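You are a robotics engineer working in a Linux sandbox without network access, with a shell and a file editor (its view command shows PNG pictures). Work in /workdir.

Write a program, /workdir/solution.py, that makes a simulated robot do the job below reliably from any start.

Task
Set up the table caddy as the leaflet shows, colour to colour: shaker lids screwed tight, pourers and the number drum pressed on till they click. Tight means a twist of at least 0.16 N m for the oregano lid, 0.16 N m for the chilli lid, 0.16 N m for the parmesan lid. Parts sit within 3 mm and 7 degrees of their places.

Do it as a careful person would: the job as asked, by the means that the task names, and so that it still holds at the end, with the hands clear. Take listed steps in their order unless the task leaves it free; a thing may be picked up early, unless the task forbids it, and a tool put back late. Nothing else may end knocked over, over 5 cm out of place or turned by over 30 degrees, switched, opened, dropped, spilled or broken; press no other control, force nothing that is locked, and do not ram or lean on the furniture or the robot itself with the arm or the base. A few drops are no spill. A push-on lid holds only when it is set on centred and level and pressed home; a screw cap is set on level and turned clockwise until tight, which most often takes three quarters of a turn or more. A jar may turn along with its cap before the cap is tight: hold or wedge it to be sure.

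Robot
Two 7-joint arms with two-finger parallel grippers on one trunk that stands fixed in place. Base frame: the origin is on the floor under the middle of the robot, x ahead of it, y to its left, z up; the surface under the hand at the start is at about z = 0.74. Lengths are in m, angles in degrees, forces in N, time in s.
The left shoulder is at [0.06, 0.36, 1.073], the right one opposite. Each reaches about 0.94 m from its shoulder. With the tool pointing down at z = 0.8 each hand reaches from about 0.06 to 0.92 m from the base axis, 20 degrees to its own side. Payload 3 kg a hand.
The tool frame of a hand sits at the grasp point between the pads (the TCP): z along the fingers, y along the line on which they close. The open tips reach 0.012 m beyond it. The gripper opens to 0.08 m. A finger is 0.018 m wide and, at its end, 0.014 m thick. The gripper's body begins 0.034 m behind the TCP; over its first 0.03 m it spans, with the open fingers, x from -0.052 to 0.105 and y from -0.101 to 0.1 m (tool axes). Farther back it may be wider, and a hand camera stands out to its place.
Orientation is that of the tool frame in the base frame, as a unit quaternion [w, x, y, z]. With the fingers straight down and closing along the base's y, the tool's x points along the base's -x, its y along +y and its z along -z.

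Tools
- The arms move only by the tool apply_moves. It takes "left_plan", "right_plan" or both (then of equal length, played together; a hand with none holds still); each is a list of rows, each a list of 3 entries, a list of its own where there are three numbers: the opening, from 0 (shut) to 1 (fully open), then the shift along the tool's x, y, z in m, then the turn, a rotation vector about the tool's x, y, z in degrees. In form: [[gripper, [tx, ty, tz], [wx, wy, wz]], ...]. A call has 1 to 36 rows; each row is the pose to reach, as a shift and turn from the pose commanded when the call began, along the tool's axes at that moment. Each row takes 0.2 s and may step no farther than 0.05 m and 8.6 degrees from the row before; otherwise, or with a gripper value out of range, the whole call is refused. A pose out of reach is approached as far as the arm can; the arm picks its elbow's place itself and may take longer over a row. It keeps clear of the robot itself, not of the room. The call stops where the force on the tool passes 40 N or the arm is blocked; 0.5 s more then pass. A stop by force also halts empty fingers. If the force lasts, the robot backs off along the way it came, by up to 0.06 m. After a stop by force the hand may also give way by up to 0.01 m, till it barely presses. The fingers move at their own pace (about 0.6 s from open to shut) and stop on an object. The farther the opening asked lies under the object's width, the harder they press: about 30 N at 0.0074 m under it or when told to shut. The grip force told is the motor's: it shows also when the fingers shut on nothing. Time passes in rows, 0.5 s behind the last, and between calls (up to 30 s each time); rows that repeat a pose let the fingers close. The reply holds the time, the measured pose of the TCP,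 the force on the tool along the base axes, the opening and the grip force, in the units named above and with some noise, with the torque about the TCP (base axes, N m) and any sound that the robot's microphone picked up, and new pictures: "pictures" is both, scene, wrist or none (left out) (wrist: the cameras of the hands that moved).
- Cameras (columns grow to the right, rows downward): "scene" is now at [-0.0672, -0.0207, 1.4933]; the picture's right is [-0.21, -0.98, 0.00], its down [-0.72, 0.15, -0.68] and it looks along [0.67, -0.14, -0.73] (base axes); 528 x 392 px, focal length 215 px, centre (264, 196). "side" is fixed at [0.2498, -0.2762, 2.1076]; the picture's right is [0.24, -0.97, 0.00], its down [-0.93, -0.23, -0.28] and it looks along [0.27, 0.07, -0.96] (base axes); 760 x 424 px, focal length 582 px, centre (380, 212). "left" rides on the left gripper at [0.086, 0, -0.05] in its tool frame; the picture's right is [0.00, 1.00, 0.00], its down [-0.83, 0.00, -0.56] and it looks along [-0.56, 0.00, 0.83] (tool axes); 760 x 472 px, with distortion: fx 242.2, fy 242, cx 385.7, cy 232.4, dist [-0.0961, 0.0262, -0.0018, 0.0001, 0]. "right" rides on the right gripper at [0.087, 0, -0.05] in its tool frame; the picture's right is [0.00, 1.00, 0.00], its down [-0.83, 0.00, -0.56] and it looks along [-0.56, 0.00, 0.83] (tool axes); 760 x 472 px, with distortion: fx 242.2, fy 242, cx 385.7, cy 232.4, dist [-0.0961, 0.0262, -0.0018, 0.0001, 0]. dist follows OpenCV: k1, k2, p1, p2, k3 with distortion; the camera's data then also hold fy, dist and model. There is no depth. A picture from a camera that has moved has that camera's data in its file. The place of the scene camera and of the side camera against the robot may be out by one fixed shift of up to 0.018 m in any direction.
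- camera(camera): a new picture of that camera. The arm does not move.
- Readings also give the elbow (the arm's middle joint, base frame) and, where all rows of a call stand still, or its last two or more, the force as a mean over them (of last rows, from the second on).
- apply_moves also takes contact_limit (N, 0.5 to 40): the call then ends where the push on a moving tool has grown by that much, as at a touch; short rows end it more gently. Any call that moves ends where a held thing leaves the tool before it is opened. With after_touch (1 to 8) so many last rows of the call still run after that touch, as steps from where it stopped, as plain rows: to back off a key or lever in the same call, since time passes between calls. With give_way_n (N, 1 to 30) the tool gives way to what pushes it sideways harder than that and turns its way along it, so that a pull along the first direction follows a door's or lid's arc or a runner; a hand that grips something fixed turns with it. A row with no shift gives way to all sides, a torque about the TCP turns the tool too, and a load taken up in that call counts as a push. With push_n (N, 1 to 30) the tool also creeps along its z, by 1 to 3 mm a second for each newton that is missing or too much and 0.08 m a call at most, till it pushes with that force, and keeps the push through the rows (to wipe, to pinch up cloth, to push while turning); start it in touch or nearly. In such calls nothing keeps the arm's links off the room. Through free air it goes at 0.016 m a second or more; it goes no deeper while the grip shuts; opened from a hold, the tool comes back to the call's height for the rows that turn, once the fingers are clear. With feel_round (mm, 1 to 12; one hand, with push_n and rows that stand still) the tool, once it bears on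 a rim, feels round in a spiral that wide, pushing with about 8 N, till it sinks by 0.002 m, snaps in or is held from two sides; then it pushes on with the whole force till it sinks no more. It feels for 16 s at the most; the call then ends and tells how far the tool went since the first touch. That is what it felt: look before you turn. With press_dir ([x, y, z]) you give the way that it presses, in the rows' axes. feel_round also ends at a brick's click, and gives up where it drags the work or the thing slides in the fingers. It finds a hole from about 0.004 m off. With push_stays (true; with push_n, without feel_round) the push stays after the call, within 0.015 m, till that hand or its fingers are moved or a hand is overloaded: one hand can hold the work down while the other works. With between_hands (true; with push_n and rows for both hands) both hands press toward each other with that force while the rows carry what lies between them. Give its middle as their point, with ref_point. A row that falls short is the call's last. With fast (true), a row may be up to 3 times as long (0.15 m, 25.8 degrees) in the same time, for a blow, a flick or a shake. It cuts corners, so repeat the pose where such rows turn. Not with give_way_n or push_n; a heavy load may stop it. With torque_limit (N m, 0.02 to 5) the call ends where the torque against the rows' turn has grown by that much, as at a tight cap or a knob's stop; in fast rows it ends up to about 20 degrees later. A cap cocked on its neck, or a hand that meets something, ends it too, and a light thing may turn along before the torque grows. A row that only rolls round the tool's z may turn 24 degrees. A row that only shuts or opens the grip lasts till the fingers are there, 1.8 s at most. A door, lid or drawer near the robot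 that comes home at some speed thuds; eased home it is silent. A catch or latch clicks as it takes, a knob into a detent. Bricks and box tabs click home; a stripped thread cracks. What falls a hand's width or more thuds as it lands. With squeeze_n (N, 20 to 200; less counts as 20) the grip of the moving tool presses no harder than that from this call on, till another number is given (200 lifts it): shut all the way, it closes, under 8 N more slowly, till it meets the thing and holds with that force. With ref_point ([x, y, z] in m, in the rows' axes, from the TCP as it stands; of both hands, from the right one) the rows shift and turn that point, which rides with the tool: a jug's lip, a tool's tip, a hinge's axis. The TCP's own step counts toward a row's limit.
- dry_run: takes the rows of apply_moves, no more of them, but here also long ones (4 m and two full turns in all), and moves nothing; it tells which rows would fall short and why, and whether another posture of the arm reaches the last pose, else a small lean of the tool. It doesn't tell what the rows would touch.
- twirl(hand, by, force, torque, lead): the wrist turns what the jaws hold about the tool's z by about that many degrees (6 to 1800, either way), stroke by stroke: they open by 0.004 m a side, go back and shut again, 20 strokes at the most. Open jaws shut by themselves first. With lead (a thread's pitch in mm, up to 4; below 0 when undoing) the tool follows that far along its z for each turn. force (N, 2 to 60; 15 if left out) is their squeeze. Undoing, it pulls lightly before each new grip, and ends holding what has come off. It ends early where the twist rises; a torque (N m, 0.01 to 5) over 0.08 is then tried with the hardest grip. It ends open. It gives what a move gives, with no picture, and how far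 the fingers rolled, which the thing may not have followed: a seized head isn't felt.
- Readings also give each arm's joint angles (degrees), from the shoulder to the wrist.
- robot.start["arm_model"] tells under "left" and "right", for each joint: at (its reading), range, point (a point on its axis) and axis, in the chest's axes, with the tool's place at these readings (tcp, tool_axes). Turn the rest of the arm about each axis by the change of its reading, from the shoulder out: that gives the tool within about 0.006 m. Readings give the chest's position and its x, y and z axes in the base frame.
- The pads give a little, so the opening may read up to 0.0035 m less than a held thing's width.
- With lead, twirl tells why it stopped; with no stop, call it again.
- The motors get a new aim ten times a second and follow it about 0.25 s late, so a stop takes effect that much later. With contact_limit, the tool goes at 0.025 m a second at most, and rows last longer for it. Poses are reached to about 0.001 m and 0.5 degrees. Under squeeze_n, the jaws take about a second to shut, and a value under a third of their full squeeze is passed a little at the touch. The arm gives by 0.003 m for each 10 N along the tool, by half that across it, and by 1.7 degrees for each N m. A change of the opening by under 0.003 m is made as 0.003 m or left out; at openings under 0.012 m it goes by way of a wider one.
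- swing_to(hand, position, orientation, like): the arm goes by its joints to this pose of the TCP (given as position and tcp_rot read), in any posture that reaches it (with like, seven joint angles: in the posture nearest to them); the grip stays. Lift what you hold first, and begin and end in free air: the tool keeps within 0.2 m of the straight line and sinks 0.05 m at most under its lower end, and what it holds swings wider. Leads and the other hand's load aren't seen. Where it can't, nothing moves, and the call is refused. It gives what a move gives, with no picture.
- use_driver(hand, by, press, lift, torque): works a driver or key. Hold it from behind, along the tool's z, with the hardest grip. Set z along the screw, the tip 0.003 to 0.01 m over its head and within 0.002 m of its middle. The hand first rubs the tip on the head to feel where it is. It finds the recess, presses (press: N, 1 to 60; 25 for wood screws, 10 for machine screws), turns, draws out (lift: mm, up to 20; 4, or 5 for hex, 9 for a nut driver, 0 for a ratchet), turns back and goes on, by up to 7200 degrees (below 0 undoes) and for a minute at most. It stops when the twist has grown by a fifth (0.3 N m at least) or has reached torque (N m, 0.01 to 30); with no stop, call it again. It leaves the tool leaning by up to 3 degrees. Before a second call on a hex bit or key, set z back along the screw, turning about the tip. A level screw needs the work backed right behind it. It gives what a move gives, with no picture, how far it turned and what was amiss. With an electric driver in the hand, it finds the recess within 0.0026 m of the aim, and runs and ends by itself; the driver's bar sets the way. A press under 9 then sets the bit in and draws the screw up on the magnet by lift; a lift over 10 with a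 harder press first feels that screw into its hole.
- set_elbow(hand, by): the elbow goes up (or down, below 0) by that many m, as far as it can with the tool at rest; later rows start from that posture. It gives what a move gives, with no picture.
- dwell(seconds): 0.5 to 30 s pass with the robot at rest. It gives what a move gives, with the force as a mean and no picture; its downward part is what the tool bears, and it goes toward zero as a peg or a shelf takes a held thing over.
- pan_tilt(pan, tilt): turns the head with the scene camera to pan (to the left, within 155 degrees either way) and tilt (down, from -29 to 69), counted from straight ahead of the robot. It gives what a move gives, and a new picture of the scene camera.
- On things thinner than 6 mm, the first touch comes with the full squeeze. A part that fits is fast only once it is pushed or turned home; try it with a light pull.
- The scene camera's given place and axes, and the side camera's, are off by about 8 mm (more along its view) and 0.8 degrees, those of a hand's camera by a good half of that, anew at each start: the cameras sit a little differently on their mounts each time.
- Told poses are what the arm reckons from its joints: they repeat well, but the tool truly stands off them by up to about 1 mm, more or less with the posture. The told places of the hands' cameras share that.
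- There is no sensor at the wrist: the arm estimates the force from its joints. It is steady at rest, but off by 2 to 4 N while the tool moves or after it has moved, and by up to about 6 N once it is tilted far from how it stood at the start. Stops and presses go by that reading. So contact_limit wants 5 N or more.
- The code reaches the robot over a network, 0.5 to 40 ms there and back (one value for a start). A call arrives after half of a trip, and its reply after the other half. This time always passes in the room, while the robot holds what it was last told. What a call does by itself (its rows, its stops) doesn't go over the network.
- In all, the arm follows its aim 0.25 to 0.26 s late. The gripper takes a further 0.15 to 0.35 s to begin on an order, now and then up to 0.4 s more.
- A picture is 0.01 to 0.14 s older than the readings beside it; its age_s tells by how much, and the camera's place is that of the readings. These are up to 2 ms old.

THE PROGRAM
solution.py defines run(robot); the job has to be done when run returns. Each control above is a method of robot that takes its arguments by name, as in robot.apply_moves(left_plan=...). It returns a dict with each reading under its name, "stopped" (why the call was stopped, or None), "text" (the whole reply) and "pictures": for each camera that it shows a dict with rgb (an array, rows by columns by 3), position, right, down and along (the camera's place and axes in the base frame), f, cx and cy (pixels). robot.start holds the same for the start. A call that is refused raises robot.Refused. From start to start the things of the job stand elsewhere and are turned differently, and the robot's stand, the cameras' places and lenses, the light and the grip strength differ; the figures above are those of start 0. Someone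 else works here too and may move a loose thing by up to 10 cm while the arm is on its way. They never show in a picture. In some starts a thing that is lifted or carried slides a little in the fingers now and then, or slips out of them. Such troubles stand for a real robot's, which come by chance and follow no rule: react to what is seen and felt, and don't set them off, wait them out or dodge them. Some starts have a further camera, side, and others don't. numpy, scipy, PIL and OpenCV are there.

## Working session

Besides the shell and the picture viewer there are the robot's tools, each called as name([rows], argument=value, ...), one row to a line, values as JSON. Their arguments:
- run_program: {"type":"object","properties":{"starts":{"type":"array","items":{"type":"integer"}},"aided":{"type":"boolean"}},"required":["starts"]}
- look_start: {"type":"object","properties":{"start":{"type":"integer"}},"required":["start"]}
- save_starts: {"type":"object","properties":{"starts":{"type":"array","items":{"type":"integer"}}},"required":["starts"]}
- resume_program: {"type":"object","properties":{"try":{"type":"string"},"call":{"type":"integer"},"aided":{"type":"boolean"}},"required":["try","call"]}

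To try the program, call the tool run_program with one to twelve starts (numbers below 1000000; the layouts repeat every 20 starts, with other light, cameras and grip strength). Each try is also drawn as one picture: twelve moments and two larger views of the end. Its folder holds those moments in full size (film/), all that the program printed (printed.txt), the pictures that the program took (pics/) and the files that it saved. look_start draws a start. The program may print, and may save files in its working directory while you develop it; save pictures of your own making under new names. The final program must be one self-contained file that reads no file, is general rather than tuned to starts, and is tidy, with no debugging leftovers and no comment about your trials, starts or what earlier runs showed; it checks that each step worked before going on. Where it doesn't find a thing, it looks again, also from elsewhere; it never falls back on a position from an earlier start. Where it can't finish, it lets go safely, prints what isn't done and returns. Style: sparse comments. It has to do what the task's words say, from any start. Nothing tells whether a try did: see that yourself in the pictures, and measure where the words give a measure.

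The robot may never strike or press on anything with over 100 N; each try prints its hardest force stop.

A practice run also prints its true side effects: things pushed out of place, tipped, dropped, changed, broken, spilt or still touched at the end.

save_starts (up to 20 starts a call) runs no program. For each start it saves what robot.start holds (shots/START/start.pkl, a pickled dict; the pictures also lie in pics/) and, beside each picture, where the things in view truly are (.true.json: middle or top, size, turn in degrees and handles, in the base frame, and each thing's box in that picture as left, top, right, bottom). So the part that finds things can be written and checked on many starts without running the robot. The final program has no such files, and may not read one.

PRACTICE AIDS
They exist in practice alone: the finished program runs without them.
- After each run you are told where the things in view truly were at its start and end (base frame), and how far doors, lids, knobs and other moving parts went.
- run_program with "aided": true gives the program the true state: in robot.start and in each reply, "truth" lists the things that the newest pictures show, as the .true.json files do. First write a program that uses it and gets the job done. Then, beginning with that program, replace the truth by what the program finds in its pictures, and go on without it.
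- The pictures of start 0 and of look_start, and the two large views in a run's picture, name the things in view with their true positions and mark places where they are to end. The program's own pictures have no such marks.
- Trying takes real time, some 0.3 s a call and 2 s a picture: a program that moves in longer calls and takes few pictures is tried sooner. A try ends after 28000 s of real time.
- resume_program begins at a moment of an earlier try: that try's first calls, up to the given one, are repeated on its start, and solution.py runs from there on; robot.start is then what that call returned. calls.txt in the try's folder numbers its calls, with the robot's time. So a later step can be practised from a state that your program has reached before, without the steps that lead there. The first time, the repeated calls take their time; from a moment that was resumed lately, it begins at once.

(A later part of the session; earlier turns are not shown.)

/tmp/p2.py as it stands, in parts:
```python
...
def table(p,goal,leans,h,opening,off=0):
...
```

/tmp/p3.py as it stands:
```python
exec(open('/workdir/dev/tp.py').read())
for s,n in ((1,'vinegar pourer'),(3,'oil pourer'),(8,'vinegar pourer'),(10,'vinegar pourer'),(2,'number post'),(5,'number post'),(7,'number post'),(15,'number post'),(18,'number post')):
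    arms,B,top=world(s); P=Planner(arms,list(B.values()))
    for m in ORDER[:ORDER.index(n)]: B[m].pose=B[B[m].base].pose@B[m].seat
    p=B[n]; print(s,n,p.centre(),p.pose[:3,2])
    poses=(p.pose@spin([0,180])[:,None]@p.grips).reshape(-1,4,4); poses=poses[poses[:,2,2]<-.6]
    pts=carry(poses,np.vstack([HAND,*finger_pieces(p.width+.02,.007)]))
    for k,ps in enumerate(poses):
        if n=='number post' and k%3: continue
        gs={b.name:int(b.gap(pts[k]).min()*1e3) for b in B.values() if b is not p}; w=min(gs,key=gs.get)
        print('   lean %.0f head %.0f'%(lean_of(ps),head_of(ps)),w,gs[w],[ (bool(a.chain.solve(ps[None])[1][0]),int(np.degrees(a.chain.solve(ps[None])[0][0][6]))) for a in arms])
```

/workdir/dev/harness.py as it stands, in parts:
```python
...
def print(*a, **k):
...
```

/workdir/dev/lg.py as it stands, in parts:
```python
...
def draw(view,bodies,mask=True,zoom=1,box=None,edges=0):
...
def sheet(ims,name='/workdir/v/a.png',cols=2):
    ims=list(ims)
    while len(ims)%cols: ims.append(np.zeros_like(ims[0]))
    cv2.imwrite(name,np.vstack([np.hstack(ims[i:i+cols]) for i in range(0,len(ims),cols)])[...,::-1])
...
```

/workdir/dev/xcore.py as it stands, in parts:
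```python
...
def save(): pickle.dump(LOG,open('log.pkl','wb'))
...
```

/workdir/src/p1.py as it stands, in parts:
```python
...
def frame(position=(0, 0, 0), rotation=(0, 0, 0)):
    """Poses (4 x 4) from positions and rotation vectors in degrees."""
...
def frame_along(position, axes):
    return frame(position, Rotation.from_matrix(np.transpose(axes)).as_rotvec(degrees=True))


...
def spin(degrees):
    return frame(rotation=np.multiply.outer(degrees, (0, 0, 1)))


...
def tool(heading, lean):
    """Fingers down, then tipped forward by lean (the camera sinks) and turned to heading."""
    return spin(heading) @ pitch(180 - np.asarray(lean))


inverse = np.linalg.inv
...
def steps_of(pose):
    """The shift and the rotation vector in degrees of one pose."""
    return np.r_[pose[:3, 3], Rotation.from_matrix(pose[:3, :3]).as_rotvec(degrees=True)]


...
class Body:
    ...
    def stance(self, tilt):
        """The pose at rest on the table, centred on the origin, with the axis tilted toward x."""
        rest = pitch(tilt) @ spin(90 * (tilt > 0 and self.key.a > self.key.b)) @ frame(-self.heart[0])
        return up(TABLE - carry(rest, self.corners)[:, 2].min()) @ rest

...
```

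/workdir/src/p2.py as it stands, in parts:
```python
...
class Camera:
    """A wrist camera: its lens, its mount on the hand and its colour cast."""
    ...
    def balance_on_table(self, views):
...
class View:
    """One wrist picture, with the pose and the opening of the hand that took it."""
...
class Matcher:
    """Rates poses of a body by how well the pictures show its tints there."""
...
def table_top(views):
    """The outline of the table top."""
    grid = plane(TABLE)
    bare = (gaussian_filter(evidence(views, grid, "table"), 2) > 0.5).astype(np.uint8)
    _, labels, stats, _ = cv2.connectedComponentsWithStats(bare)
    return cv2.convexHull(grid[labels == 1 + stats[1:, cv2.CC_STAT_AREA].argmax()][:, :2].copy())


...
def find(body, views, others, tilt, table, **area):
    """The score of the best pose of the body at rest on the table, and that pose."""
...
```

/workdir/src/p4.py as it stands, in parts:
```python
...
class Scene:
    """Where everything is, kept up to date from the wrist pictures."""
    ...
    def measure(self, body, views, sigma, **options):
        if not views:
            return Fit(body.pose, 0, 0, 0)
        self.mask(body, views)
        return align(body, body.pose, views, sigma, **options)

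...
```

```bash
cd /workdir && cat src/p4.py
```

```text
# ---------------------------------------------------------------- the scene

LOAD_SIGMA = (0.004, 0.0006, 0.004, 0, 5, 0)  # how far a held part may slide, along and about the tool's axes
SURE, LIKELY = 0.5, 0.36  # scores of a match


class Scene:
    """Where everything is, kept up to date from the wrist pictures."""

    def __init__(self):
        self.parts = make_parts()
        self.caddy, self.leaflet = Caddy(self.parts), Leaflet()
        self.bodies = {body.name: body for body in (self.caddy, self.leaflet, *self.parts.values())}
        self.table = None

    def others(self, body):
        return [other for other in self.bodies.values() if other is not body and other.pose is not None]

    def seek(self, body, views, **area):
        """The score of the best resting pose of a body in the views, and that pose."""
        return max((find(body, views, self.others(body), tilt, self.table, **area) for tilt in body.tilts),
                   key=lambda item: item[0])

    def find_leaflet(self, views):
        """Finds the leaflet, which stands somewhere behind the caddy and faces the robot."""
        for view in views:
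            view.hide([self.caddy])
        matcher = Matcher(self.leaflet, views, self.leaflet.stance(0))
        behind = frame(self.caddy.pose[:3, 3] + (0.33, 0, 0), (0, 0, -90))
        rough = [matcher.search(behind, (0.06, 0.1), 6, rounds=1, count=1000) for _ in range(4)]
        poses = np.array([matcher.search(pose, (0.01, 0.04), 3, rounds=5) for pose in rough])
        self.leaflet.pose = poses[matcher.rate(poses).argmax()]

    def find_parts(self, views):
        """Finds the plainest parts first, since each find rules out look-alikes of the rest."""
        for least, part in product((0.65, SURE, LIKELY), self.parts.values()):
            if part.pose is None:
                score, pose = self.seek(part, views)
                part.pose = pose if score > least else None

    def goal(self, part):
        return self.bodies[part.base].pose @ part.seat

    def shift(self, body, pose):
        """Moves a body along with all that sits on it."""
        for part in self.parts.values():
            if part.placed and part.base == body.name:
                self.shift(part, pose @ inverse(body.pose) @ part.pose)
        body.pose = pose

    def mask(self, body, views):
        """Hides whatever may stand in front of the body. Gives the share of it that stays in sight."""
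        corners = carry(body.pose, body.key.corners())
        for view in views:
            eye = view.pose[:3, 3]
            reach = np.linalg.norm(body.centre() - eye) + body.radius
            view.hide([other for other in self.others(body)
                       if np.linalg.norm(other.centre() - eye) < reach and not (body.placed and other.name == body.base)
                       and carry(other.pose, other.corners)[:, 2].max() > corners[:, 2].min() + 0.004])
        return max(view.lookup(corners)[2].mean() for view in views)

    def measure(self, body, views, sigma, **options):
        if not views:
            return Fit(body.pose, 0, 0, 0)
        self.mask(body, views)
        return align(body, body.pose, views, sigma, **options)

    def calibrate(self, views):
        """Corrects the cameras' places on the hands, and the caddy's pose, so that all views of it agree."""
        self.caddy.pose = self.measure(self.caddy, views, (0.01, 0.01, 0, 0, 0, 3), reaches=(14, 10, 6, 3, 2),
                                       mount=(0.006,) * 3 + (0.6,) * 3).pose

    def confirm(self, part, views, least_sight=0.4):
        """Checks a loose part's place, and finds it nearby if it has been moved. False if it is gone."""
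        if self.mask(part, views) < least_sight:
            return True
        found = Matcher(part, views, part.pose).settle(part.pose)
        for pose in [part.tipped(tilt) for tilt in part.tilts if 1 < abs(tilt - tilt_of(part.pose)) < 45]:
            other = Matcher(part, views, pose).settle(pose)
            found = other if other[0] > found[0] + 0.04 else found
        if found[0] < SURE:
            other = self.seek(part, views, centre=part.centre()[:2], reach=(0.15, 0.15))
            found = other if other[0] > max(found[0] + 0.1, LIKELY + 0.05) else found
        if found[0] > LIKELY - 0.04:
            part.pose = found[1]
        return part.pose is found[1]

    def confirm_around(self, part, views):
        """Checks the places of the loose parts near this one."""
        for other in self.others(part):
            if other.loose and np.linalg.norm(other.centre() - part.centre()) < 0.25:
                self.confirm(other, views, 0.8)

    def shows(self, part, views):
        """Whether the views show a placed part in its place."""
        fit = self.measure(part, views, (0.002, 0.002, 0.002, 0, 0, 0), reaches=(4, 2))
        return fit.traced > 20 and max(fit.share, Matcher(part, views).rate(fit.pose[None])[0]) > 0.45

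    def track_caddy(self, views):
        """Follows small moves of the caddy."""
        fit = self.measure(self.caddy, views, (0.001, 0.001, 0.0005, 0, 0, 0.3))
        if fit.traced > 40 and fit.share < 0.85:
            wide = self.measure(self.caddy, views, (0.008, 0.008, 0.0005, 0, 0, 3), reaches=(16, 10, 6, 3, 2))
            if wide.share > 0.7 and wide.close > 1.1 * fit.close + 10:
                fit = wide
        if fit.share > 0.5:
            fit.pose[2, 3] = np.clip(fit.pose[2, 3], TABLE - 0.001, TABLE + 0.001)
            self.shift(self.caddy, fit.pose)
        elif fit.traced > 100 and fit.share < 0.35:
            raise Trouble("the caddy isn't where it was")

    def track_base(self, part, views):
        self.track_caddy(views)
        base = self.bodies[part.base]
        if base is not self.caddy:
            sigma = (0.0002, 0.0002, 0, 0.5, 0.5, 0) if base.kind == "post" else (0.0005, 0.0005, 0, 0, 0, 0)
            fit = self.measure(base, views, sigma, reaches=(4, 2))
            if fit.share < 0.4 and base.kind != "post":
                wide = self.measure(base, views, (0.004, 0.004, 0, 0, 0, 0), reaches=(12, 7, 4, 2))
                fit = wide if wide.share > max(0.5, fit.share + 0.15) and wide.traced > 60 else fit
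            if fit.share > 0.37:
                base.pose = fit.pose

    def load_in_view(self, arm, view, guess, reaches):
        """Where the view shows the held part, in the tool frame."""
        arm.load.pose = view.hand @ guess
        fit = self.measure(arm.load, [view], LOAD_SIGMA, pivot=view.hand, reaches=reaches)
        return fit._replace(pose=inverse(view.hand) @ fit.pose)

    def track_load(self, arm, view):
        """Follows a slide of the held part by comparing the view with the one from when it was gripped."""
        part = arm.load
        fit = self.load_in_view(arm, view, arm.seen.pose, (3, 2))
        if fit.share < 0.8 * arm.seen.share:
            wide = self.load_in_view(arm, view, arm.seen.pose, (16, 10, 6, 3, 2))
            if wide.share > fit.share + 0.2:
                fit = wide
        grasp = fit.pose @ inverse(arm.seen.pose) @ arm.grasp
        moved = np.linalg.norm(carry(grasp, part.corners) - carry(arm.grasp, part.corners), axis=1).max()
        if moved > 0.0015 and fit.share > 0.7 * arm.seen.share:
            arm.grasp, arm.seen = grasp, fit
        part.pose = view.hand @ arm.grasp


# ---------------------------------------------------------------- the job

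THREAD_TURN, THREAD_DEPTH, LAST_STROKE = 540, 0.0045, 45
# Viewpoints of the left hand, mirrored for the right: (x, y, z, heading, lean) and (heading, lean, distance).
WIDE_LOOKS = (0.4, 0.3, 1.05, 0, 0), (0.58, 0.08, 1.08, 0, -10), (0.66, 0.38, 1.06, -60, 0)
CADDY_LOOKS = (-30, -15, 0.27), (-100, -10, 0.28), (40, 0, 0.29), (-30, 15, 0.34), (-50, 45, 0.38)


class Outdated(Trouble):
    """Things aren't where they were when the move was planned."""


def probes(part):
    """Offsets on a hexagonal grid, the likeliest first; the cameras judge x less well than y."""
    spacing, count = (0.001, 33) if part.kind == "post" else (0.0014, 19)
    grid = np.array([(i + j / 2, j * 0.866, 0) for i in range(-5, 6) for j in range(-3, 4)])
    return spacing * grid[np.argsort(np.hypot(grid[:, 0] + 0.01, 1.4 * grid[:, 1]))][:count]


class Job:
    def __init__(self, robot):
        self.robot = robot
        self.arms = [Arm(robot, "right"), Arm(robot, "left")]
        self.scene = Scene()
        self.planner = Planner(self.arms, self.scene.bodies)
        self.done = set()

    # Getting about

    def travel(self, arm, end, above=0.06):
        """Takes the hand over the things to a pose straight above end."""
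        for other in self.arms if end is not arm.rest else []:
            if other is not arm and not other.load:
                self.park(other)
        route = self.planner.route(arm, arm.station, end, arm.load, arm.grasp, above)
        route = route or not arm.load and self.planner.detour(arm, end, above)
        if not route:
            raise Trouble("no clear route")
        lift, stations = route
        if lift > 0.003:
            arm.rise(lift, hold=0)
        for station in stations:
            if arm.load and not arm.holds_load():
                raise Trouble("it slipped")
            arm.swing(station)

    def park(self, arm):
        if np.linalg.norm(arm.pose[:3, 3] - arm.rest.pose[:3, 3]) > 0.04:
            self.travel(arm, arm.rest, 0)

    def look_from(self, arm, poses):
        """A list with the view from the easiest of these poses; empty if none can be reached."""
        costs, joints = self.planner.postures(arm, poses, self.planner.crowding(poses, arm.opening, None))
        for k in np.argsort(costs + 0.2 * np.linalg.norm(joints - arm.joints, axis=1))[:3]:
            station = Station(poses[k], joints[k])
            if costs[k] < IN_THE_WAY and self.planner.route(arm, arm.station, station, above=0):
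                self.travel(arm, station, 0)
                return [arm.look()]
        return []

    def look_at(self, arm, spot, headings, lean, distance):
        focus = carry(arm.camera.mount, np.array([[0, 0, distance]]))[0]
        return self.look_from(arm, frame(spot) @ tool(headings, lean) @ frame(-focus))

    def look_down_on(self, spot, headings=np.arange(-90, 91, 30), lean=0, distance=0.33):
        for arm in sorted(self.arms, key=lambda arm: -arm.sign * spot[1]):
            views = self.look_at(arm, spot, headings, lean, distance)
            if views:
                return views
        return []

    def look_over_caddy(self):
        """From straight above, the parts hide the least of its edges."""
        centre = self.scene.caddy.centre()
        return self.look_down_on(centre, np.arange(0, 360, 30), -30, 0.38) or self.look_down_on(centre)

    # Finding things

    def survey(self):
        """Finds the caddy, calibrates the wrist cameras on it, and then finds the parts."""
        scene, caddy, views = self.scene, self.scene.caddy, []
        self.arms[1].swing(self.arms[1].rest)
        for arm in self.arms:
            side, wide = arm.sign, []
            for x, y, z, heading, lean in WIDE_LOOKS:
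                wide += self.look_from(arm, frame([(x, y * side, z)]) @ tool(heading * side, lean))
            arm.camera.balance_on_table(wide)
            views += wide
            scene.table = table_top(views)
            if caddy.pose is None:
                self.find_caddy(views)
            scene.find_leaflet(views)
            for heading, lean, distance in CADDY_LOOKS:
                views += self.look_at(arm, caddy.centre(), np.array([0, -12, 12]) + heading * side, lean, distance)
            scene.calibrate(views)
        scene.find_leaflet(views)
        scene.find_parts(views)
        for part in scene.parts.values():
            if part.pose is None:
                self.hunt(part)

    def find_caddy(self, views):
        """Finds the caddy, with whatever sits in it, in these views or else in further ones."""
        scene, caddy = self.scene, self.scene.caddy
        loose = [body for body in scene.others(caddy) if not body.placed]
        for spot in ((0.6, 0, TABLE), (0.6, -0.2, TABLE), (0.6, 0.2, TABLE), None):
            pose = find(caddy, views, loose, 0, scene.table)[1]
            if pose is not None:
                last = pose if caddy.pose is None else caddy.pose
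                caddy.pose = last
                scene.shift(caddy, pose)
                fit = scene.measure(caddy, views, (0.01, 0.01, 0, 0, 0, 3), reaches=(14, 10, 6, 3))
                scene.shift(caddy, fit.pose if fit.share > 0.3 else last)
                if fit.share > 0.3:
                    return
            if spot:
                views = views + self.look_from(self.arms[0], frame([np.add(spot, (0, 0, 0.33))]) @ tool(0, -10))
        raise Trouble("the caddy can't be found")

    def check_caddy(self):
        """Looks at the caddy from above and makes sure of its place."""
        views = self.look_over_caddy()
        try:
            self.scene.track_caddy(views)
        except Trouble:
            self.find_caddy(views)
            views = self.look_over_caddy()
            self.scene.track_caddy(views)
        return views

    def hunt(self, part, least=LIKELY):
        """Looks for a part, upright or fallen, from one place after another, beginning where it last was."""
        spots = [(x, y, TABLE) for x in (0.42, 0.68) for y in (-0.42, -0.15, 0.1, 0.35)]
        if part.pose is not None:
            last = np.r_[part.centre()[:2], TABLE]
            spots = [last, last] + sorted(spots, key=lambda spot: np.linalg.norm(spot - last))
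        part.pose, part.tilts, views, best = None, {*part.tilts, 0, 90}, [], (least, None)
        for spot, headings in zip(spots, cycle(((-30, 0, 30), (-90, -60, 60, 90)))):
            views = views[-2:] + self.look_down_on(spot + RANDOM.uniform(-0.03, 0.03, 3) * (1, 1, 0), headings)
            if len(views) > 1:
                best = max(best, self.scene.seek(part, views), key=lambda item: item[0])
            if best[1] is not None and best[0] > SURE:
                break
        part.pose = best[1]

    def review(self, part, views):
        """Tells whether a placed part is in its place. One that isn't seen there is looked for on the table."""
        if not self.scene.shows(part, views) and not self.scene.shows(part, self.look_down_on(part.centre())):
            place = part.pose
            self.hunt(part, SURE)
            if part.pose is None:
                part.pose = place
            else:
                part.placed = part.tight = False
                self.done.discard(part.name)
        return part.placed

    # Handling

    def pick(self, part, plan):
        arm, scene = plan.arm, self.scene
        planned, grip = part.pose, inverse(part.pose) @ plan.start.pose
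        lying = tilt_of(planned) > 45
        part.width, opening = plan.width, plan.width + PICK_PLAY
        clear = carry(planned, part.corners)[:, 2].max() + 0.02 - plan.start.pose[2, 3]
< truncated lines 312-351 >
...(self, arm, part, grip):
        """Works out how the part sits between the fingers that have just closed on it."""
        view = arm.look()
        held = inverse(view.hand) @ part.pose
        held[:3] = Rotation.align_vectors([(0, 1, 0)], [held[:3, :3] @ grip[:3, 1]])[0].as_matrix() @ held[:3]
        held[1, 3] -= (held @ grip)[1, 3]
        part.pose = view.hand @ held
        fit = self.scene.measure(part, [view], (0.0005, 0.0005, 0.0003, 0, 0, 0), reaches=(4, 2))
        arm.load, arm.grasp = part, inverse(view.hand) @ fit.pose
        arm.seen = self.scene.load_in_view(arm, view, arm.grasp, (3, 2))
        arm.seen = self.scene.load_in_view(arm, view, arm.seen.pose, (3, 2))

    def check_load(self, arm):
        """Makes sure that the part is still held, and gives the view that shows how."""
        if abs(arm.width - arm.load.width) > 0.008:
            raise Trouble("it slipped")
        view = arm.look()
        self.scene.track_load(arm, view)
        return view

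    def hand_for(self, arm, pose, near):
        """The hand's pose that brings the held part to pose, turned about its axis to come closest to near."""
        wish = inverse(pose) @ near @ arm.grasp
        angle = np.degrees(np.arctan2(wish[1, 0] - wish[0, 1], wish[0, 0] + wish[1, 1]))
        if arm.load.turns:
            angle = round(angle * arm.load.turns / 360) * 360 / arm.load.turns
        return pose @ spin(angle) @ inverse(arm.grasp)

    def lower(self, arm, target, past=0.01):
        """Goes down toward target, and so far past it, till it touches. Gives the hand's height over target."""
        goal = up(-past) @ target
        arm.follow(line(arm.aim, goal, 0.003) + [goal], contact_limit=7)
        height = arm.pose[2, 3] - target[2, 3]
        arm.aim = up(height) @ target
        return height

    def release(self, arm, play):
        part = arm.load
        part.pose = arm.pose @ arm.grasp
        arm.load = arm.grasp = None
        arm.set_fingers(part.width + play)
        return max(0, carry(part.pose, part.corners)[:, 2].max() - arm.pose[2, 3]) + 0.025

    def set_down(self, arm, station, pose):
        """Puts the held part on the table."""
        part = arm.load
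        self.travel(arm, station)
        if not arm.holds_load():
            raise Trouble("it slipped")
        self.scene.track_load(arm, arm.look())
        target = self.hand_for(arm, pose, station.pose)
        arm.move(up(0.012) @ target, hold=0)
        self.lower(arm, target, 0.05)
        clear = self.release(arm, PICK_PLAY)
        part.pose = pose
        part.tilts = {*part.tilts, round(tilt_of(pose))}
        arm.rise(clear)

    def seat(self, plan):
        """Puts the held part into or onto its base, trying neighbouring spots where it lands on the rim."""
        arm, part, scene = plan.arm, plan.arm.load, self.scene
        self.travel(arm, plan.end, part.entry + 0.05)
        views = [self.check_load(arm)]
        scene.track_caddy(views)
        arm.move(up(part.entry + 0.012) @ self.hand_for(arm, scene.goal(part), plan.end.pose))
        for offset in probes(part):
            scene.track_base(part, views + [self.check_load(arm)])
            views = []
            target = self.hand_for(arm, scene.goal(part), plan.end.pose)
            across = target[:3, 1] * (1, 1, 0)
            target = frame(offset[0] * np.cross((0, 0, 1), across) + offset[1] * across) @ target
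            arm.move(up(part.entry + 0.004) @ target, hold=0)
            height = self.lower(arm, target)
            if not -0.006 < height < part.entry + 0.006:
                raise Trouble(f"the {part.base} isn't where it was")
            if height < 0.75 * part.entry and self.press_home(arm, target):
                break
            arm.move(up(part.entry + 0.01) @ target)
        else:
            if part.dropped and part.kind in ("lid", "drum"):
                self.turn_over(arm)
            raise Trouble("it won't go in")
        clear = self.release(arm, RELEASE_PLAY)
        part.pose, part.placed, part.progress = scene.goal(part), True, ([0], [0])
        arm.rise(clear)
        if not self.review(part, [arm.look()]):
            raise Trouble("it didn't stay in its place")

    def turn_over(self, giver):
        """Passes a part that has landed upside down to the other hand, which sets it down the right way up."""
        part, taker = giver.load, next(arm for arm in self.arms if arm is not giver)
        offer, take, berth, rest = self.planner.hand_over(giver, taker, self.scene.table)
        flip, grip = up(part.height) @ pitch(180), inverse(offer.pose @ giver.grasp) @ take.pose
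        self.travel(giver, offer, 0)
        self.check_load(giver)
        back = frame((0, 0.1 * taker.sign, 0))
        self.travel(taker, take._replace(pose=back @ part.pose @ grip), 0)
        self.check_load(giver)
        taker.move(back @ part.pose @ grip, part.width + PICK_PLAY)
        taker.move(part.pose @ grip, step=0.005, contact_limit=12)
        self.close(taker, part)
        self.release(giver, PICK_PLAY)
        part.pose, taker.origin = part.pose @ flip, (berth, rest)
        self.take_over(taker, part, inverse(flip) @ grip)
        giver.move(inverse(back) @ giver.aim)
        self.set_down(taker, berth, rest)

    def press_home(self, arm, target):
        """Pushes a part that has entered its place the rest of the way. Tells whether it got there."""
        if arm.load.kind in ("pourer", "drum"):
            for force in (26, 30):
                if not arm.clicked:
                    arm.push([arm.aim] * 8, force)
            return arm.clicked
        if arm.pose[2, 3] - target[2, 3] > 0.003:
            arm.push([arm.aim] * 6, 12)
        return arm.pose[2, 3] - target[2, 3] < 0.45 * arm.load.entry

    def reach_lid(self, lid):
        """Takes a hand over the lid. Gives it, the end of its stroke as seen from the lid, and the stroke's angle."""
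        plan, angle = self.planner.stroke(lid)
        if not angle:
            raise Trouble("no room to turn it")
        self.travel(plan.arm, plan.start, 0.05)
        plan.arm.set_fingers(TIP_OPENING)
        return plan.arm, frame(-lid.pose[:3, 3]) @ plan.end.pose, angle

    def screw(self, lid):
        """Turns the lid with the fingertips on its top; their push keeps the shaker from turning along."""
        arm, offset, widest = self.reach_lid(lid)
        views = [arm.look()]
        self.scene.track_caddy(views)
        fit = self.scene.measure(lid, views, (0.002, 0.002, 0, 0, 0, 0))
        axis = frame((fit.pose if fit.share > 0.35 else lid.pose)[:3, 3])
        (turns, depths), top, stalled = lid.progress, None, False
        arm.move(up(0.012) @ axis @ spin(widest) @ offset, hold=0)
        for _ in range(3 * THREAD_TURN // min(widest, LAST_STROKE)):
            start = axis @ spin(widest if turns[-1] + widest < THREAD_TURN + 20 else min(widest, LAST_STROKE)) @ offset
            reached = arm.rub(start, axis @ offset, 30)
            turns.append(turns[-1] + np.linalg.norm(steps_of(inverse(start) @ reached)[3:]))
            if top is None:
                before, after = THREAD_DEPTH * ramp(np.array(turns[-2:]), 0, THREAD_TURN)
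                top = reached[2, 3] + depths[-1] + after - before
            depths.append(top - reached[2, 3])
            lid.pose = up(depths[-2] - depths[-1]) @ lid.pose
            stalled = turns[-1] > THREAD_TURN + 80 and depths[-1] - np.interp(turns[-1] - 120, turns, depths) < 0.00045
            if stalled:
                break
        arm.rise(0.03)
        if not stalled or max(depths) < THREAD_DEPTH - 0.0006:
            raise Trouble("it didn't screw down")
        lid.tight = True

    def straighten(self, lid):
        """Makes sure that the shaker stands upright; one that leans is drawn back by its lid."""
        for _ in range(4):
            views = self.check_caddy()
            lid.pose = up(-THREAD_DEPTH) @ self.scene.goal(lid)
            fit = self.scene.measure(lid, views, (0.006, 0.006, 0, 0, 0, 0), reaches=(10, 6, 3, 2))
            if fit.share < 0.35 or np.linalg.norm((fit.pose - lid.pose)[:2, 3]) < 0.004:
                return
            arm, offset, angle = self.reach_lid(lid)
            start, end = (frame(pose[:3, 3] + (0, 0, 0.005)) @ spin(angle) @ offset for pose in (fit.pose, lid.pose))
            arm.move(up(0.012) @ start, hold=0)
            arm.rub(start, end, 12)
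            arm.rise(0.03)
        raise Trouble("the shaker stands askew")

    # The steps of the job

    def clear_away(self, part, shun):
        plan = self.planner.aside(part, self.scene.table, shun)
        rest = plan.end.pose @ inverse(plan.start.pose) @ part.pose
        self.pick(part, plan)
        self.set_down(plan.arm, plan.end, rest)
        raise Outdated()

    def make_room(self, caddy):
        """Moves parts that would get hemmed in, and draws the caddy nearer if its far side lacks room."""
        planner = self.planner
        plan = planner.caddy_move()
        goal, blockers = caddy.pose, []
        if plan:
            goal = plan.end.pose @ inverse(plan.start.pose) @ caddy.pose
            swept = planner.gaps(carry(np.array(line(caddy.pose, goal, 0.01)), caddy.key.skin()), [caddy])
            blockers = [body for body, gap in swept.items() if gap.min() < 0.006 and body.loose]
            for station in (plan.start, plan.end):
                blockers += planner.in_the_way(plan.arm, station, RIM_WIDTH + PICK_PLAY, caddy)
        for blocker in blockers or planner.hemmed_in(goal):
            self.clear_away(blocker, carry(goal, caddy.key.skin()))
        if plan:
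            self.draw_caddy(plan, goal)

    def draw_caddy(self, plan, goal):
        arm, caddy, opening = plan.arm, self.scene.caddy, RIM_WIDTH + PICK_PLAY
        grip = inverse(caddy.pose) @ plan.start.pose
        self.travel(arm, plan.start, 0.08)
        arm.set_fingers(opening)
        self.scene.track_caddy([arm.look()])
        arm.move(up(0.02) @ caddy.pose @ grip, hold=0)
        arm.move(caddy.pose @ grip, step=0.005, contact_limit=12)
        arm.set_fingers(0)
        arm.follow(line(arm.aim, plan.end.pose, 0.005, 3))
        caddy.pose = goal
        arm.set_fingers(opening)
        arm.rise(0.06)
        self.check_caddy()

    def install(self, part):
        """Takes the part to its place, by way of the table if it has to be gripped anew."""
        scene = self.scene
        if not part.placed:
            if part.pose is None:
                self.hunt(part)
            if part.pose is None:
                raise Trouble("it can't be found")
            plan, final = self.planner.transfer(part, scene.goal(part), scene.table)
            for station, play in ((plan.start, PICK_PLAY), (plan.end, RELEASE_PLAY)):
                for blocker in self.planner.in_the_way(plan.arm, station, plan.width + play, part):
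                    wrist = plan.arm.chain.links(station.joints[None])[0, -5:]
                    self.clear_away(blocker, np.vstack([station.pose[:3, 3], wrist]))
            if final and part.base == scene.caddy.name and tilt_of(plan.end.pose) < 140:
                # Leaning so far, the hand won't see the caddy when it gets there.
                scene.track_caddy(self.look_at(plan.arm, scene.caddy.centre(), np.arange(-90, 91, 30), -10, 0.3))
            rest = plan.end.pose @ inverse(plan.start.pose) @ part.pose
            self.pick(part, plan)
            if not final:
                self.set_down(plan.arm, plan.end, rest)
                part.relayed = True
                raise Outdated()
            self.seat(plan)
        if part.kind == "lid":
            if not part.tight:
                self.screw(part)
            self.straighten(part)
        self.done.add(part.name)

    def inspect(self, caddy):
        """Looks over all that has been placed."""
        views = self.check_caddy()
        for arm in self.arms:
            views += self.look_at(arm, caddy.centre() + (0, 0, 0.05), -arm.sign * np.array([45, 60, 75]), 10, 0.35)
        placed = [part for part in self.scene.parts.values() if part.placed]
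        for part in placed:
            if not any(other.base == part.name for other in placed):
                self.review(part, views)

    def let_go(self, arm):
        """Puts what a hand holds back where it came from, or else straight down."""
        try:
            if arm.holds_load():
                self.set_down(arm, *arm.origin)
        except Trouble:
            if arm.holds_load():
                drop = carry(arm.pose @ arm.grasp, arm.load.corners)[:, 2].min() - TABLE
                self.lower(arm, up(-drop) @ arm.aim)
                arm.rise(self.release(arm, PICK_PLAY))

    def recover(self, body):
        """Frees the hands, and looks for the caddy, for the body and for whatever they have lost."""
        doubtful = {body} if body.loose else set()
        for arm in self.arms:
            self.let_go(arm)
            if arm.load:
                doubtful.add(arm.load)
                arm.load.dropped = True
                self.release(arm, PICK_PLAY)
        views = self.check_caddy()
        if body.placed:
            self.review(body, views)
        for part in doubtful:
            self.hunt(part)

    def attempt(self, step, body):
        """Runs a step till it works, or has failed four times."""
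        failures, failed = 0, any(arm.load for arm in self.arms)
        for _ in range(14):
            try:
                if failed:
                    self.recover(body)
                    failed = False
                if failures < 4:
                    step(body)
                return
            except Outdated:
                pass
            except Exception as trouble:
                print(f"{body.name}: {trouble}")
                self.planner.note_mishap()
                failures, failed = failures + 1, True
        print(f"{body.name}: things keep turning up elsewhere")

    def run(self):
        self.survey()
        self.attempt(self.make_room, self.scene.caddy)
        for _ in range(2):
            for part in map(self.scene.parts.get, ORDER):
                if part.name not in self.done and part.base in (self.scene.caddy.name, *self.done):
                    self.attempt(self.install, part)
            self.attempt(self.inspect, self.scene.caddy)
            if len(self.done) == len(ORDER):
                return

    def finish(self):
        for step, arm in product((self.let_go, self.park), self.arms):
            try:
                step(arm)
            except Exception as trouble:
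                print(f"{arm.side} arm: {trouble}")


def run(robot):
    job = Job(robot)
    try:
        job.run()
    except Exception as trouble:
        print(f"Stopped: {trouble}")
    job.finish()
    missing = [name for name in ORDER if name not in job.done]
    print("Not done: " + ", ".join(missing) if missing else "The caddy is set up.")
```

```bash
cd /workdir && mkdir -p v && python3 -c "
from PIL import Image
fs=['003','006','008','011','013']
ims=[Image.open(f'runs/030_start102/pics/{f}_right.png').convert('RGB') for f in fs]+[Image.open('runs/030_start102/pics/000_scene.png').convert('RGB')]
W,H=760,472
s=Image.new('RGB',(2*W,3*H))
for i,im in enumerate(ims): s.paste(im,((i%2)*W,(i//2)*H))
s.save('v/a.png')
"
```

```text
(no output)
```

View /workdir/v/a.png

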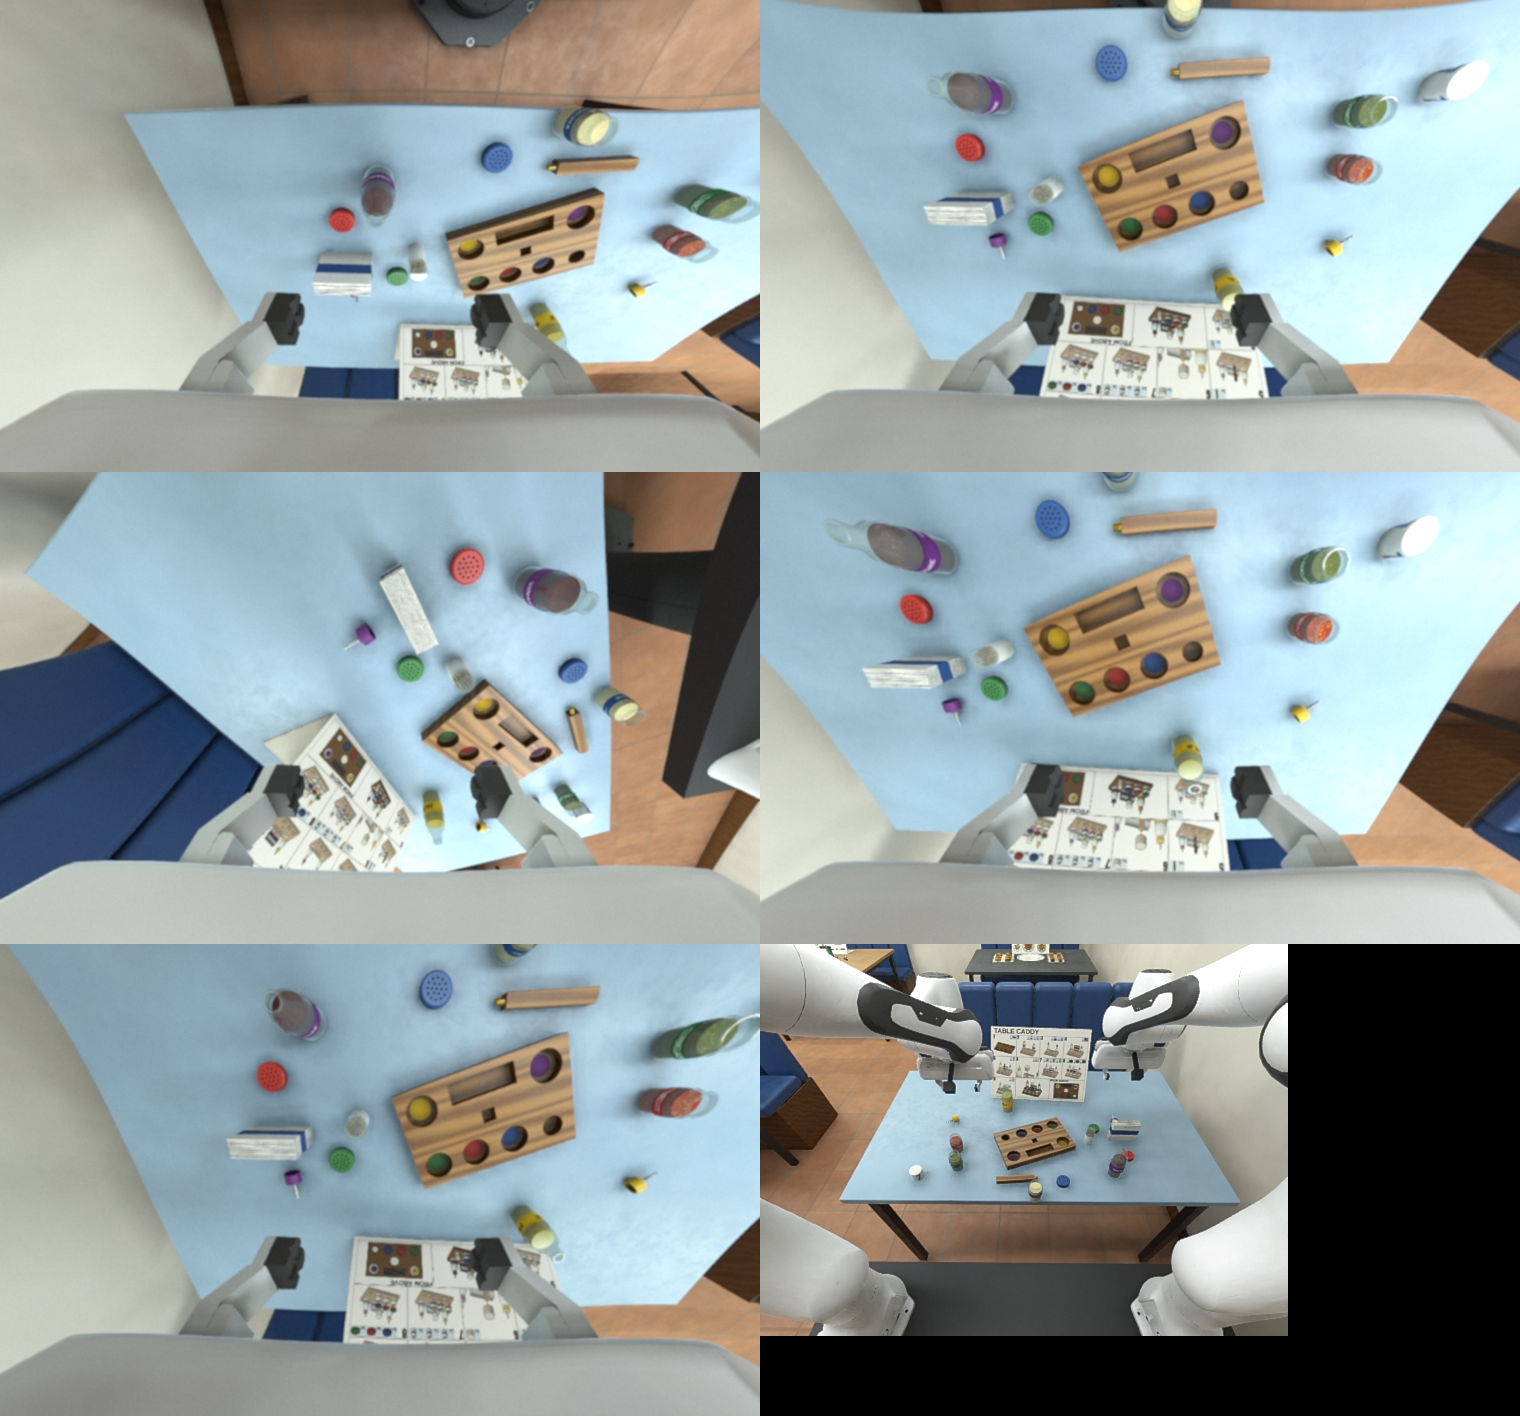

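```bash
cd /workdir && cat runs/030_start102/pics/003_right.json; echo; cat runs/030_start102/pics/000_right.json; echo; sed -n 1,60p dev/lg.py; grep -n "def look" -A14 src/p3.py; grep -n "Camera(" src/*.py
```

```text
{"position": [0.3171, -0.299, 1.0934], "right": [0.0015, 1.0, 0.0012], "down": [0.8252, -0.0019, 0.5649], "along": [0.5649, 0.0001, -0.8252], "f": 242.2, "cx": 385.7, "cy": 232.4, "fy": 242.0, "dist": [-0.0961, 0.0262, -0.0018, 0.0001, 0], "model": "radial", "age_s": 0.028}
{"position": [0.5468, -0.3033, 1.0692], "right": [0.0011, 1.0, 0.0007], "down": [0.8261, -0.0013, 0.5636], "along": [0.5636, -0.0001, -0.8261], "f": 242.2, "cx": 385.7, "cy": 232.4, "fy": 242.0, "dist": [-0.0961, 0.0262, -0.0018, 0.0001, 0], "model": "radial", "age_s": 0.043}
import os; os.environ['OPENBLAS_NUM_THREADS']='1'
import sys,pickle,time,json,glob
exec(''.join(open(f'/workdir/src/p{i}.py').read() for i in (1,2,3,4)))
np.set_printoptions(precision=3,suppress=True,linewidth=220)
from PIL import Image
import functools
@functools.lru_cache(4)
def L(run): return pickle.load(open(f'/workdir/runs/{run}/log.pkl','rb'))
def qpose(r,h):
    q=r[h+'_tcp_rot']; return frame(r[h+'_position'],Rotation.from_quat([*q[1:],q[0]]).as_rotvec(degrees=True))
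def lean_of(p): return np.degrees(np.arctan2(-p[2,0],-p[2,2]))
def head_of(p): return np.degrees(np.arctan2(-p[0,1],p[1,1]))
def calls(run,a,b,names=()):
    for n,name,kw,r in L(run)['log']:
        if a<=n<=b:
            h=kw.get('hand') or kw.get('camera') or ('left' if 'left_plan' in kw else 'right')
            s=f'{n} {name} {h} '
            if name=='apply_moves':
                rows=kw[h+'_plan']; s+=f"{len(rows)} rows last {rows[-1][0]:.2f} {np.array(rows[-1][1])} {np.array(rows[-1][2]).round(1)} { {k:v for k,v in kw.items() if 'plan' not in k and k!='press_dir'} }"
            if h+'_position' in r:
                p=qpose(r,h); s+=f" -> {p[:3,3]} lean {lean_of(p):.0f} head {head_of(p):.0f} w {r[h+'_gripper_width']} F {r[h+'_contact_force']} q {np.array(r[h+'_joint angles']).round()} {str(r.get('stopped') or '')[:40]}"
            for t in r.get('truth',[]):
                if any(x in t['name'] for x in names): s+=f"\n        {t['name']} {t['centre']} yaw {t['yaw']} tilt {t['tilt']}"
            print(s)
def rebuild(run,n):
    """The view of call n and the scene as it was believed to be then."""
    looks=L(run)['looks']; i=next(i for i,x in enumerate(looks) if x['n']==n); k=looks[i]
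    f=sorted((x for x in glob.glob(f'/workdir/runs/{run}/pics/*.png') if '/000_' not in x),key=lambda x:int(x.split('/')[-1].split('_')[0]))[i-len(looks)]; assert k['side'] in f
    pic=json.load(open(f[:-3]+'json')); pic['rgb']=np.array(Image.open(f).convert('RGB'))
    cam=Camera(pic,k['hand']); cam.mount=k['mount'].copy(); cam.balance=k['balance']
    if cam.balance is not None:
        cube=np.stack(np.meshgrid(*[np.arange(64)*4+1.5]*3,indexing='ij'),-1).reshape(-1,3); cam.palette=(255*classify(cube,cam.balance)).astype(np.uint8)
    v=View(cam,pic,k['hand'][:3,3],k['opening']); v.hand=k['hand'].copy()
    sc=Scene(); sc.table=k['table']
    for name,b in sc.bodies.items():
        b.pose=k['poses'].get(name); b.placed=name in k['placed']
    if k['load']: sc.bodies[k['load']].pose=v.hand@k['grasp']
    return v,sc,k
def draw(view,bodies,mask=True,zoom=1,box=None,edges=0):
    im=view.rgb.copy()
    if mask: im[view.clear==0]//=2
    x0,y0,x1,y1=box or (0,0,760,472)
    im=cv2.resize(im[y0:y1,x0:x1],None,fx=zoom,fy=zoom,interpolation=cv2.INTER_CUBIC)
    def dot(u,c):
        if abs(u).max()<2000: cv2.circle(im,(int(round((u[0]-x0+.5)*zoom-.5)),int(round((u[1]-y0+.5)*zoom-.5))),int(zoom>2),c,-1)
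    for b in bodies:
        if b.pose is None: continue
        for piece in b.outline(carry(inverse(b.pose),view.pose[:3,3])[0]):
            for u in view.project(carry(b.pose,piece[1])): dot(u,(0,255,255))
        if edges:
            for u in trace(b,b.pose,view,edges)[1]: dot(u,(255,0,0))
    return im
def sheet(ims,name='/workdir/v/a.png',cols=2):
    ims=list(ims)
    while len(ims)%cols: ims.append(np.zeros_like(ims[0]))
    cv2.imwrite(name,np.vstack([np.hstack(ims[i:i+cols]) for i in range(0,len(ims),cols)])[...,::-1])
if len(sys.argv)>3 and sys.argv[0].endswith('lg.py'): calls(sys.argv[1],int(sys.argv[2]),int(sys.argv[3]),sys.argv[4:])
def survey_views(run):
    looks=[k for k in L(run)['looks'] if k['phase']=='']; cams={}; views=[]
    later=L(run)['looks'][len(looks):]
187:    def look(self):
188-        picture = self.robot.camera(camera=self.side)["pictures"][self.side]
189-        return View(self.camera, picture, self.pose[:3, 3], self.width)
190-
191-
192-# ---------------------------------------------------------------- planning
193-
194-Plan = namedtuple("Plan", "cost arm start end width", defaults=[None])
195-PICK_PLAY, RELEASE_PLAY, TIP_OPENING = 0.014, 0.005, 0.029
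196-IN_THE_WAY, RELAY_COST = 25, 4
197-MEETING = (0.46, 0, 1.04)  # where a part passes from hand to hand
198-FLOORS = (0.17, 0.2, 0.24, 0.14, 0.29, 0.11, 0.08, 0.05)  # heights to pass over the table at, the safest first
199-
200-
201-def hand_points(opening):
src/p3.py:105:        self.camera = Camera(robot.start["pictures"][side], self.pose)
```

```bash
cd /workdir && cat > dev/replay.py <<'EOF'
import os; os.environ['OPENBLAS_NUM_THREADS']='1'
exec(open('/workdir/dev/lg.py').read().split("if len(sys.argv)>3")[0])
MOUNT=frame_along([0.087,0,-0.05],[[0,1,0],[-0.8259,0,-0.5638],[-0.5638,0,0.8259]])
def load(run,side,count=99):
    fs=sorted((x for x in glob.glob(f'/workdir/runs/{run}/pics/*_{side}.png') if '/000_' not in x),key=lambda x:int(x.split('/')[-1].split('_')[0]))[:count]
    p0=json.load(open(f'/workdir/runs/{run}/pics/000_{side}.json'))
    told=Camera.told(p0); hand=frame(np.array(p0['position'])+(0.087 if side=='right' else 0.086,0,-0.05))@tool(0,0)
    cam=Camera(p0,hand); views=[]
    for f in fs:
        pic=json.load(open(f[:-3]+'json')); pic['rgb']=np.array(Image.open(f).convert('RGB'))
        h=Camera.told(pic)@inverse(cam.told_mount)
        views.append(View(cam,pic,h[:3,3],0.08))
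    return cam,views
EOF
cat > /tmp/t.py <<'EOF'
exec(open('/workdir/dev/replay.py').read())
cam,views=load('030_start102','right')
print(cam.mount)
cam.balance_on_table(views[:3]); print(cam.balance)
sc=Scene(); sc.table=table_top(views[:3]); print(sc.table[:,0].min(0),sc.table[:,0].max(0))
c=sc.caddy
for n in (3,4,5):
  for rep in range(3):
    s,pose=find(c,views[:n],[],0,sc.table)
    print(n,s,None if pose is None else (pose[:3,3],np.degrees(np.arctan2(pose[1,0],pose[0,0]))))
    if pose is not None:
        c.pose=pose
        fit=sc.measure(c,views[:n],(0.01,0.01,0,0,0,3),reaches=(14,10,6,3)); print('  ',fit.traced,fit.close,fit.share,fit.pose[:3,3],np.degrees(np.arctan2(fit.pose[1,0],fit.pose[0,0])))
c.pose=fit.pose
sheet([draw(v,[c],edges=3) for v in views[:4]])
EOF
python3 /tmp/t.py
```

```text
[[-0.001 -0.826 -0.564  0.087]
 [ 1.    -0.001 -0.     0.   ]
 [-0.001 -0.564  0.826 -0.05 ]
 [ 0.     0.     0.     1.   ]]
[1.039 1.    1.017]
[ 0.36 -0.66] [0.975 0.46 ]
3 0.33173302 (array([ 0.591, -0.043,  0.74 ]), np.float64(110.38091272718411))
   1482 324 0.21862348178137653 [ 0.59  -0.045  0.74 ] 109.97335518419803
3 0.32382792 (array([ 0.591, -0.04 ,  0.74 ]), np.float64(110.64106104153338))
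   1482 323 0.21794871794871795 [ 0.59  -0.045  0.74 ] 109.97864005305928
3 0.31859455 (array([ 0.591, -0.04 ,  0.74 ]), np.float64(110.70024991030259))
   1482 324 0.21862348178137653 [ 0.59  -0.045  0.74 ] 109.99011950694621
4 0.32756814 (array([ 0.593, -0.036,  0.74 ]), np.float64(110.82063187219163))
   2094 298 0.14231136580706782 [ 0.593 -0.036  0.74 ] 110.73168938344047
4 0.3247905 (array([ 0.593, -0.036,  0.74 ]), np.float64(110.86393453128767))
   2094 300 0.14326647564469913 [ 0.593 -0.036  0.74 ] 110.72622125231474
4 0.3201456 (array([ 0.593, -0.036,  0.74 ]), np.float64(110.72610244502016))
   2094 297 0.14183381088825214 [ 0.593 -0.036  0.74 ] 110.7332800484184
5 0.34041676 (array([ 0.594, -0.037,  0.74 ]), np.float64(110.64409471929571))
   2647 420 0.15867019267094826 [ 0.593 -0.039  0.74 ] 111.10282664027285
5 0.34912643 (array([ 0.595, -0.037,  0.74 ]), np.float64(110.5608803935711))
   2647 421 0.1590479788439743 [ 0.593 -0.039  0.74 ] 111.10396077791326
5 0.36639678 (array([ 0.594, -0.036,  0.74 ]), np.float64(110.89693441507458))
   2647 418 0.15791462032489612 [ 0.593 -0.039  0.74 ] 111.13081307903776
```

```bash
cd /workdir && cat > /tmp/t.py <<'EOF'
exec(open('/workdir/dev/replay.py').read())
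runs=sorted(glob.glob('runs/030_start*'))
for run in runs:
    run=run.split('/')[-1]
    cam,views=load(run,'right',3)
    cam.balance_on_table(views[:3])
    sc=Scene(); sc.table=table_top(views[:3]); c=sc.caddy
    s,pose=find(c,views,[],0,sc.table)
    c.pose=pose
    fit=sc.measure(c,views,(0.01,0.01,0,0,0,3),reaches=(14,10,6,3))
    rate=Matcher(c,views,c.stance(0)).rate(fit.pose[None])[0]
    fit2=sc.measure(c,views,(0.01,0.01,0,0,0,3),reaches=(14,10,6,3),mount=(0.006,)*3+(0.6,)*3)
    d=steps_of(inverse(cam.told_mount)@cam.mount)
    cam.mount=cam.told_mount.copy()
    c.pose=pose@spin(180)
    fit3=sc.measure(c,views,(0.01,0.01,0,0,0,3),reaches=(14,10,6,3),mount=(0.006,)*3+(0.6,)*3)
    cam.mount=cam.told_mount.copy()
    c.pose=frame((0.03,0.02,0))@pose
    fit4=sc.measure(c,views,(0.01,0.01,0,0,0,3),reaches=(14,10,6,3),mount=(0.006,)*3+(0.6,)*3)
    print(run,f'score {s:.2f} rate {rate:.2f} share {fit.share:.2f} with mount {fit2.share:.2f} flipped {fit3.share:.2f} off {fit4.share:.2f}',(d[:3]*1000).round(1),d[3:].round(2),fit2.pose[:2,3])
EOF
python3 /tmp/t.py
```

```text
030_start100 score 0.71 rate 0.85 share 0.59 with mount 0.90 flipped 0.33 off 0.43 [-4.3  3.3  1.9] [-0.28  0.43  0.13] [ 0.582 -0.181]
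030_start101 score 0.50 rate 0.61 share 0.39 with mount 0.88 flipped 0.35 off 0.88 [  1.4  -2.4 -11.4] [-0.35 -0.17  0.61] [ 0.691 -0.015]
030_start102 score 0.32 rate 0.51 share 0.22 with mount 0.89 flipped 0.36 off 0.20 [ -1.1   4.6 -18.6] [-0.43 -0.34 -0.27] [ 0.597 -0.037]
030_start103 score 0.70 rate 0.73 share 0.67 with mount 0.90 flipped 0.35 off 0.90 [-1.8  1.9  5.5] [-0.1  -0.21 -0.34] [0.694 0.001]
030_start104 score 0.70 rate 0.77 share 0.63 with mount 0.92 flipped 0.39 off 0.61 [3.1 1.9 1. ] [-0.34  0.03  0.06] [ 0.588 -0.003]
030_start105 score 0.49 rate 0.76 share 0.32 with mount 0.91 flipped 0.38 off 0.23 [-1.1  1.3 10.3] [ 0.21 -0.46  0.27] [ 0.601 -0.102]
030_start106 score 0.83 rate 0.82 share 0.84 with mount 0.90 flipped 0.35 off 0.69 [-1.5 -0.6 -2.9] [-0.06 -0.01  0.09] [ 0.579 -0.109]
030_start107 score 0.51 rate 0.71 share 0.37 with mount 0.91 flipped 0.36 off 0.91 [-1.6 -1.4  7. ] [ 0.25 -0.25  0.21] [ 0.667 -0.04 ]
030_start108 score 0.72 rate 0.81 share 0.64 with mount 0.91 flipped 0.37 off 0.42 [ 1.6 -0.9 -5.2] [ 0.1  -0.13  0.45] [ 0.549 -0.051]
030_start109 score 0.78 rate 0.69 share 0.88 with mount 0.92 flipped 0.41 off 0.92 [-2.2  1.3 -3.4] [ 0.11 -0.08 -0.01] [0.675 0.045]
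030_start110 score 0.56 rate 0.62 share 0.49 with mount 0.90 flipped 0.34 off 0.90 [ 0.2 -0.3 -8.4] [-0.3  -0.05 -0.35] [0.664 0.033]
030_start111 score 0.71 rate 0.68 share 0.73 with mount 0.91 flipped 0.35 off 0.91 [3.4 1.3 3.8] [-0.29 -0.19 -0.35] [0.701 0.049]
```

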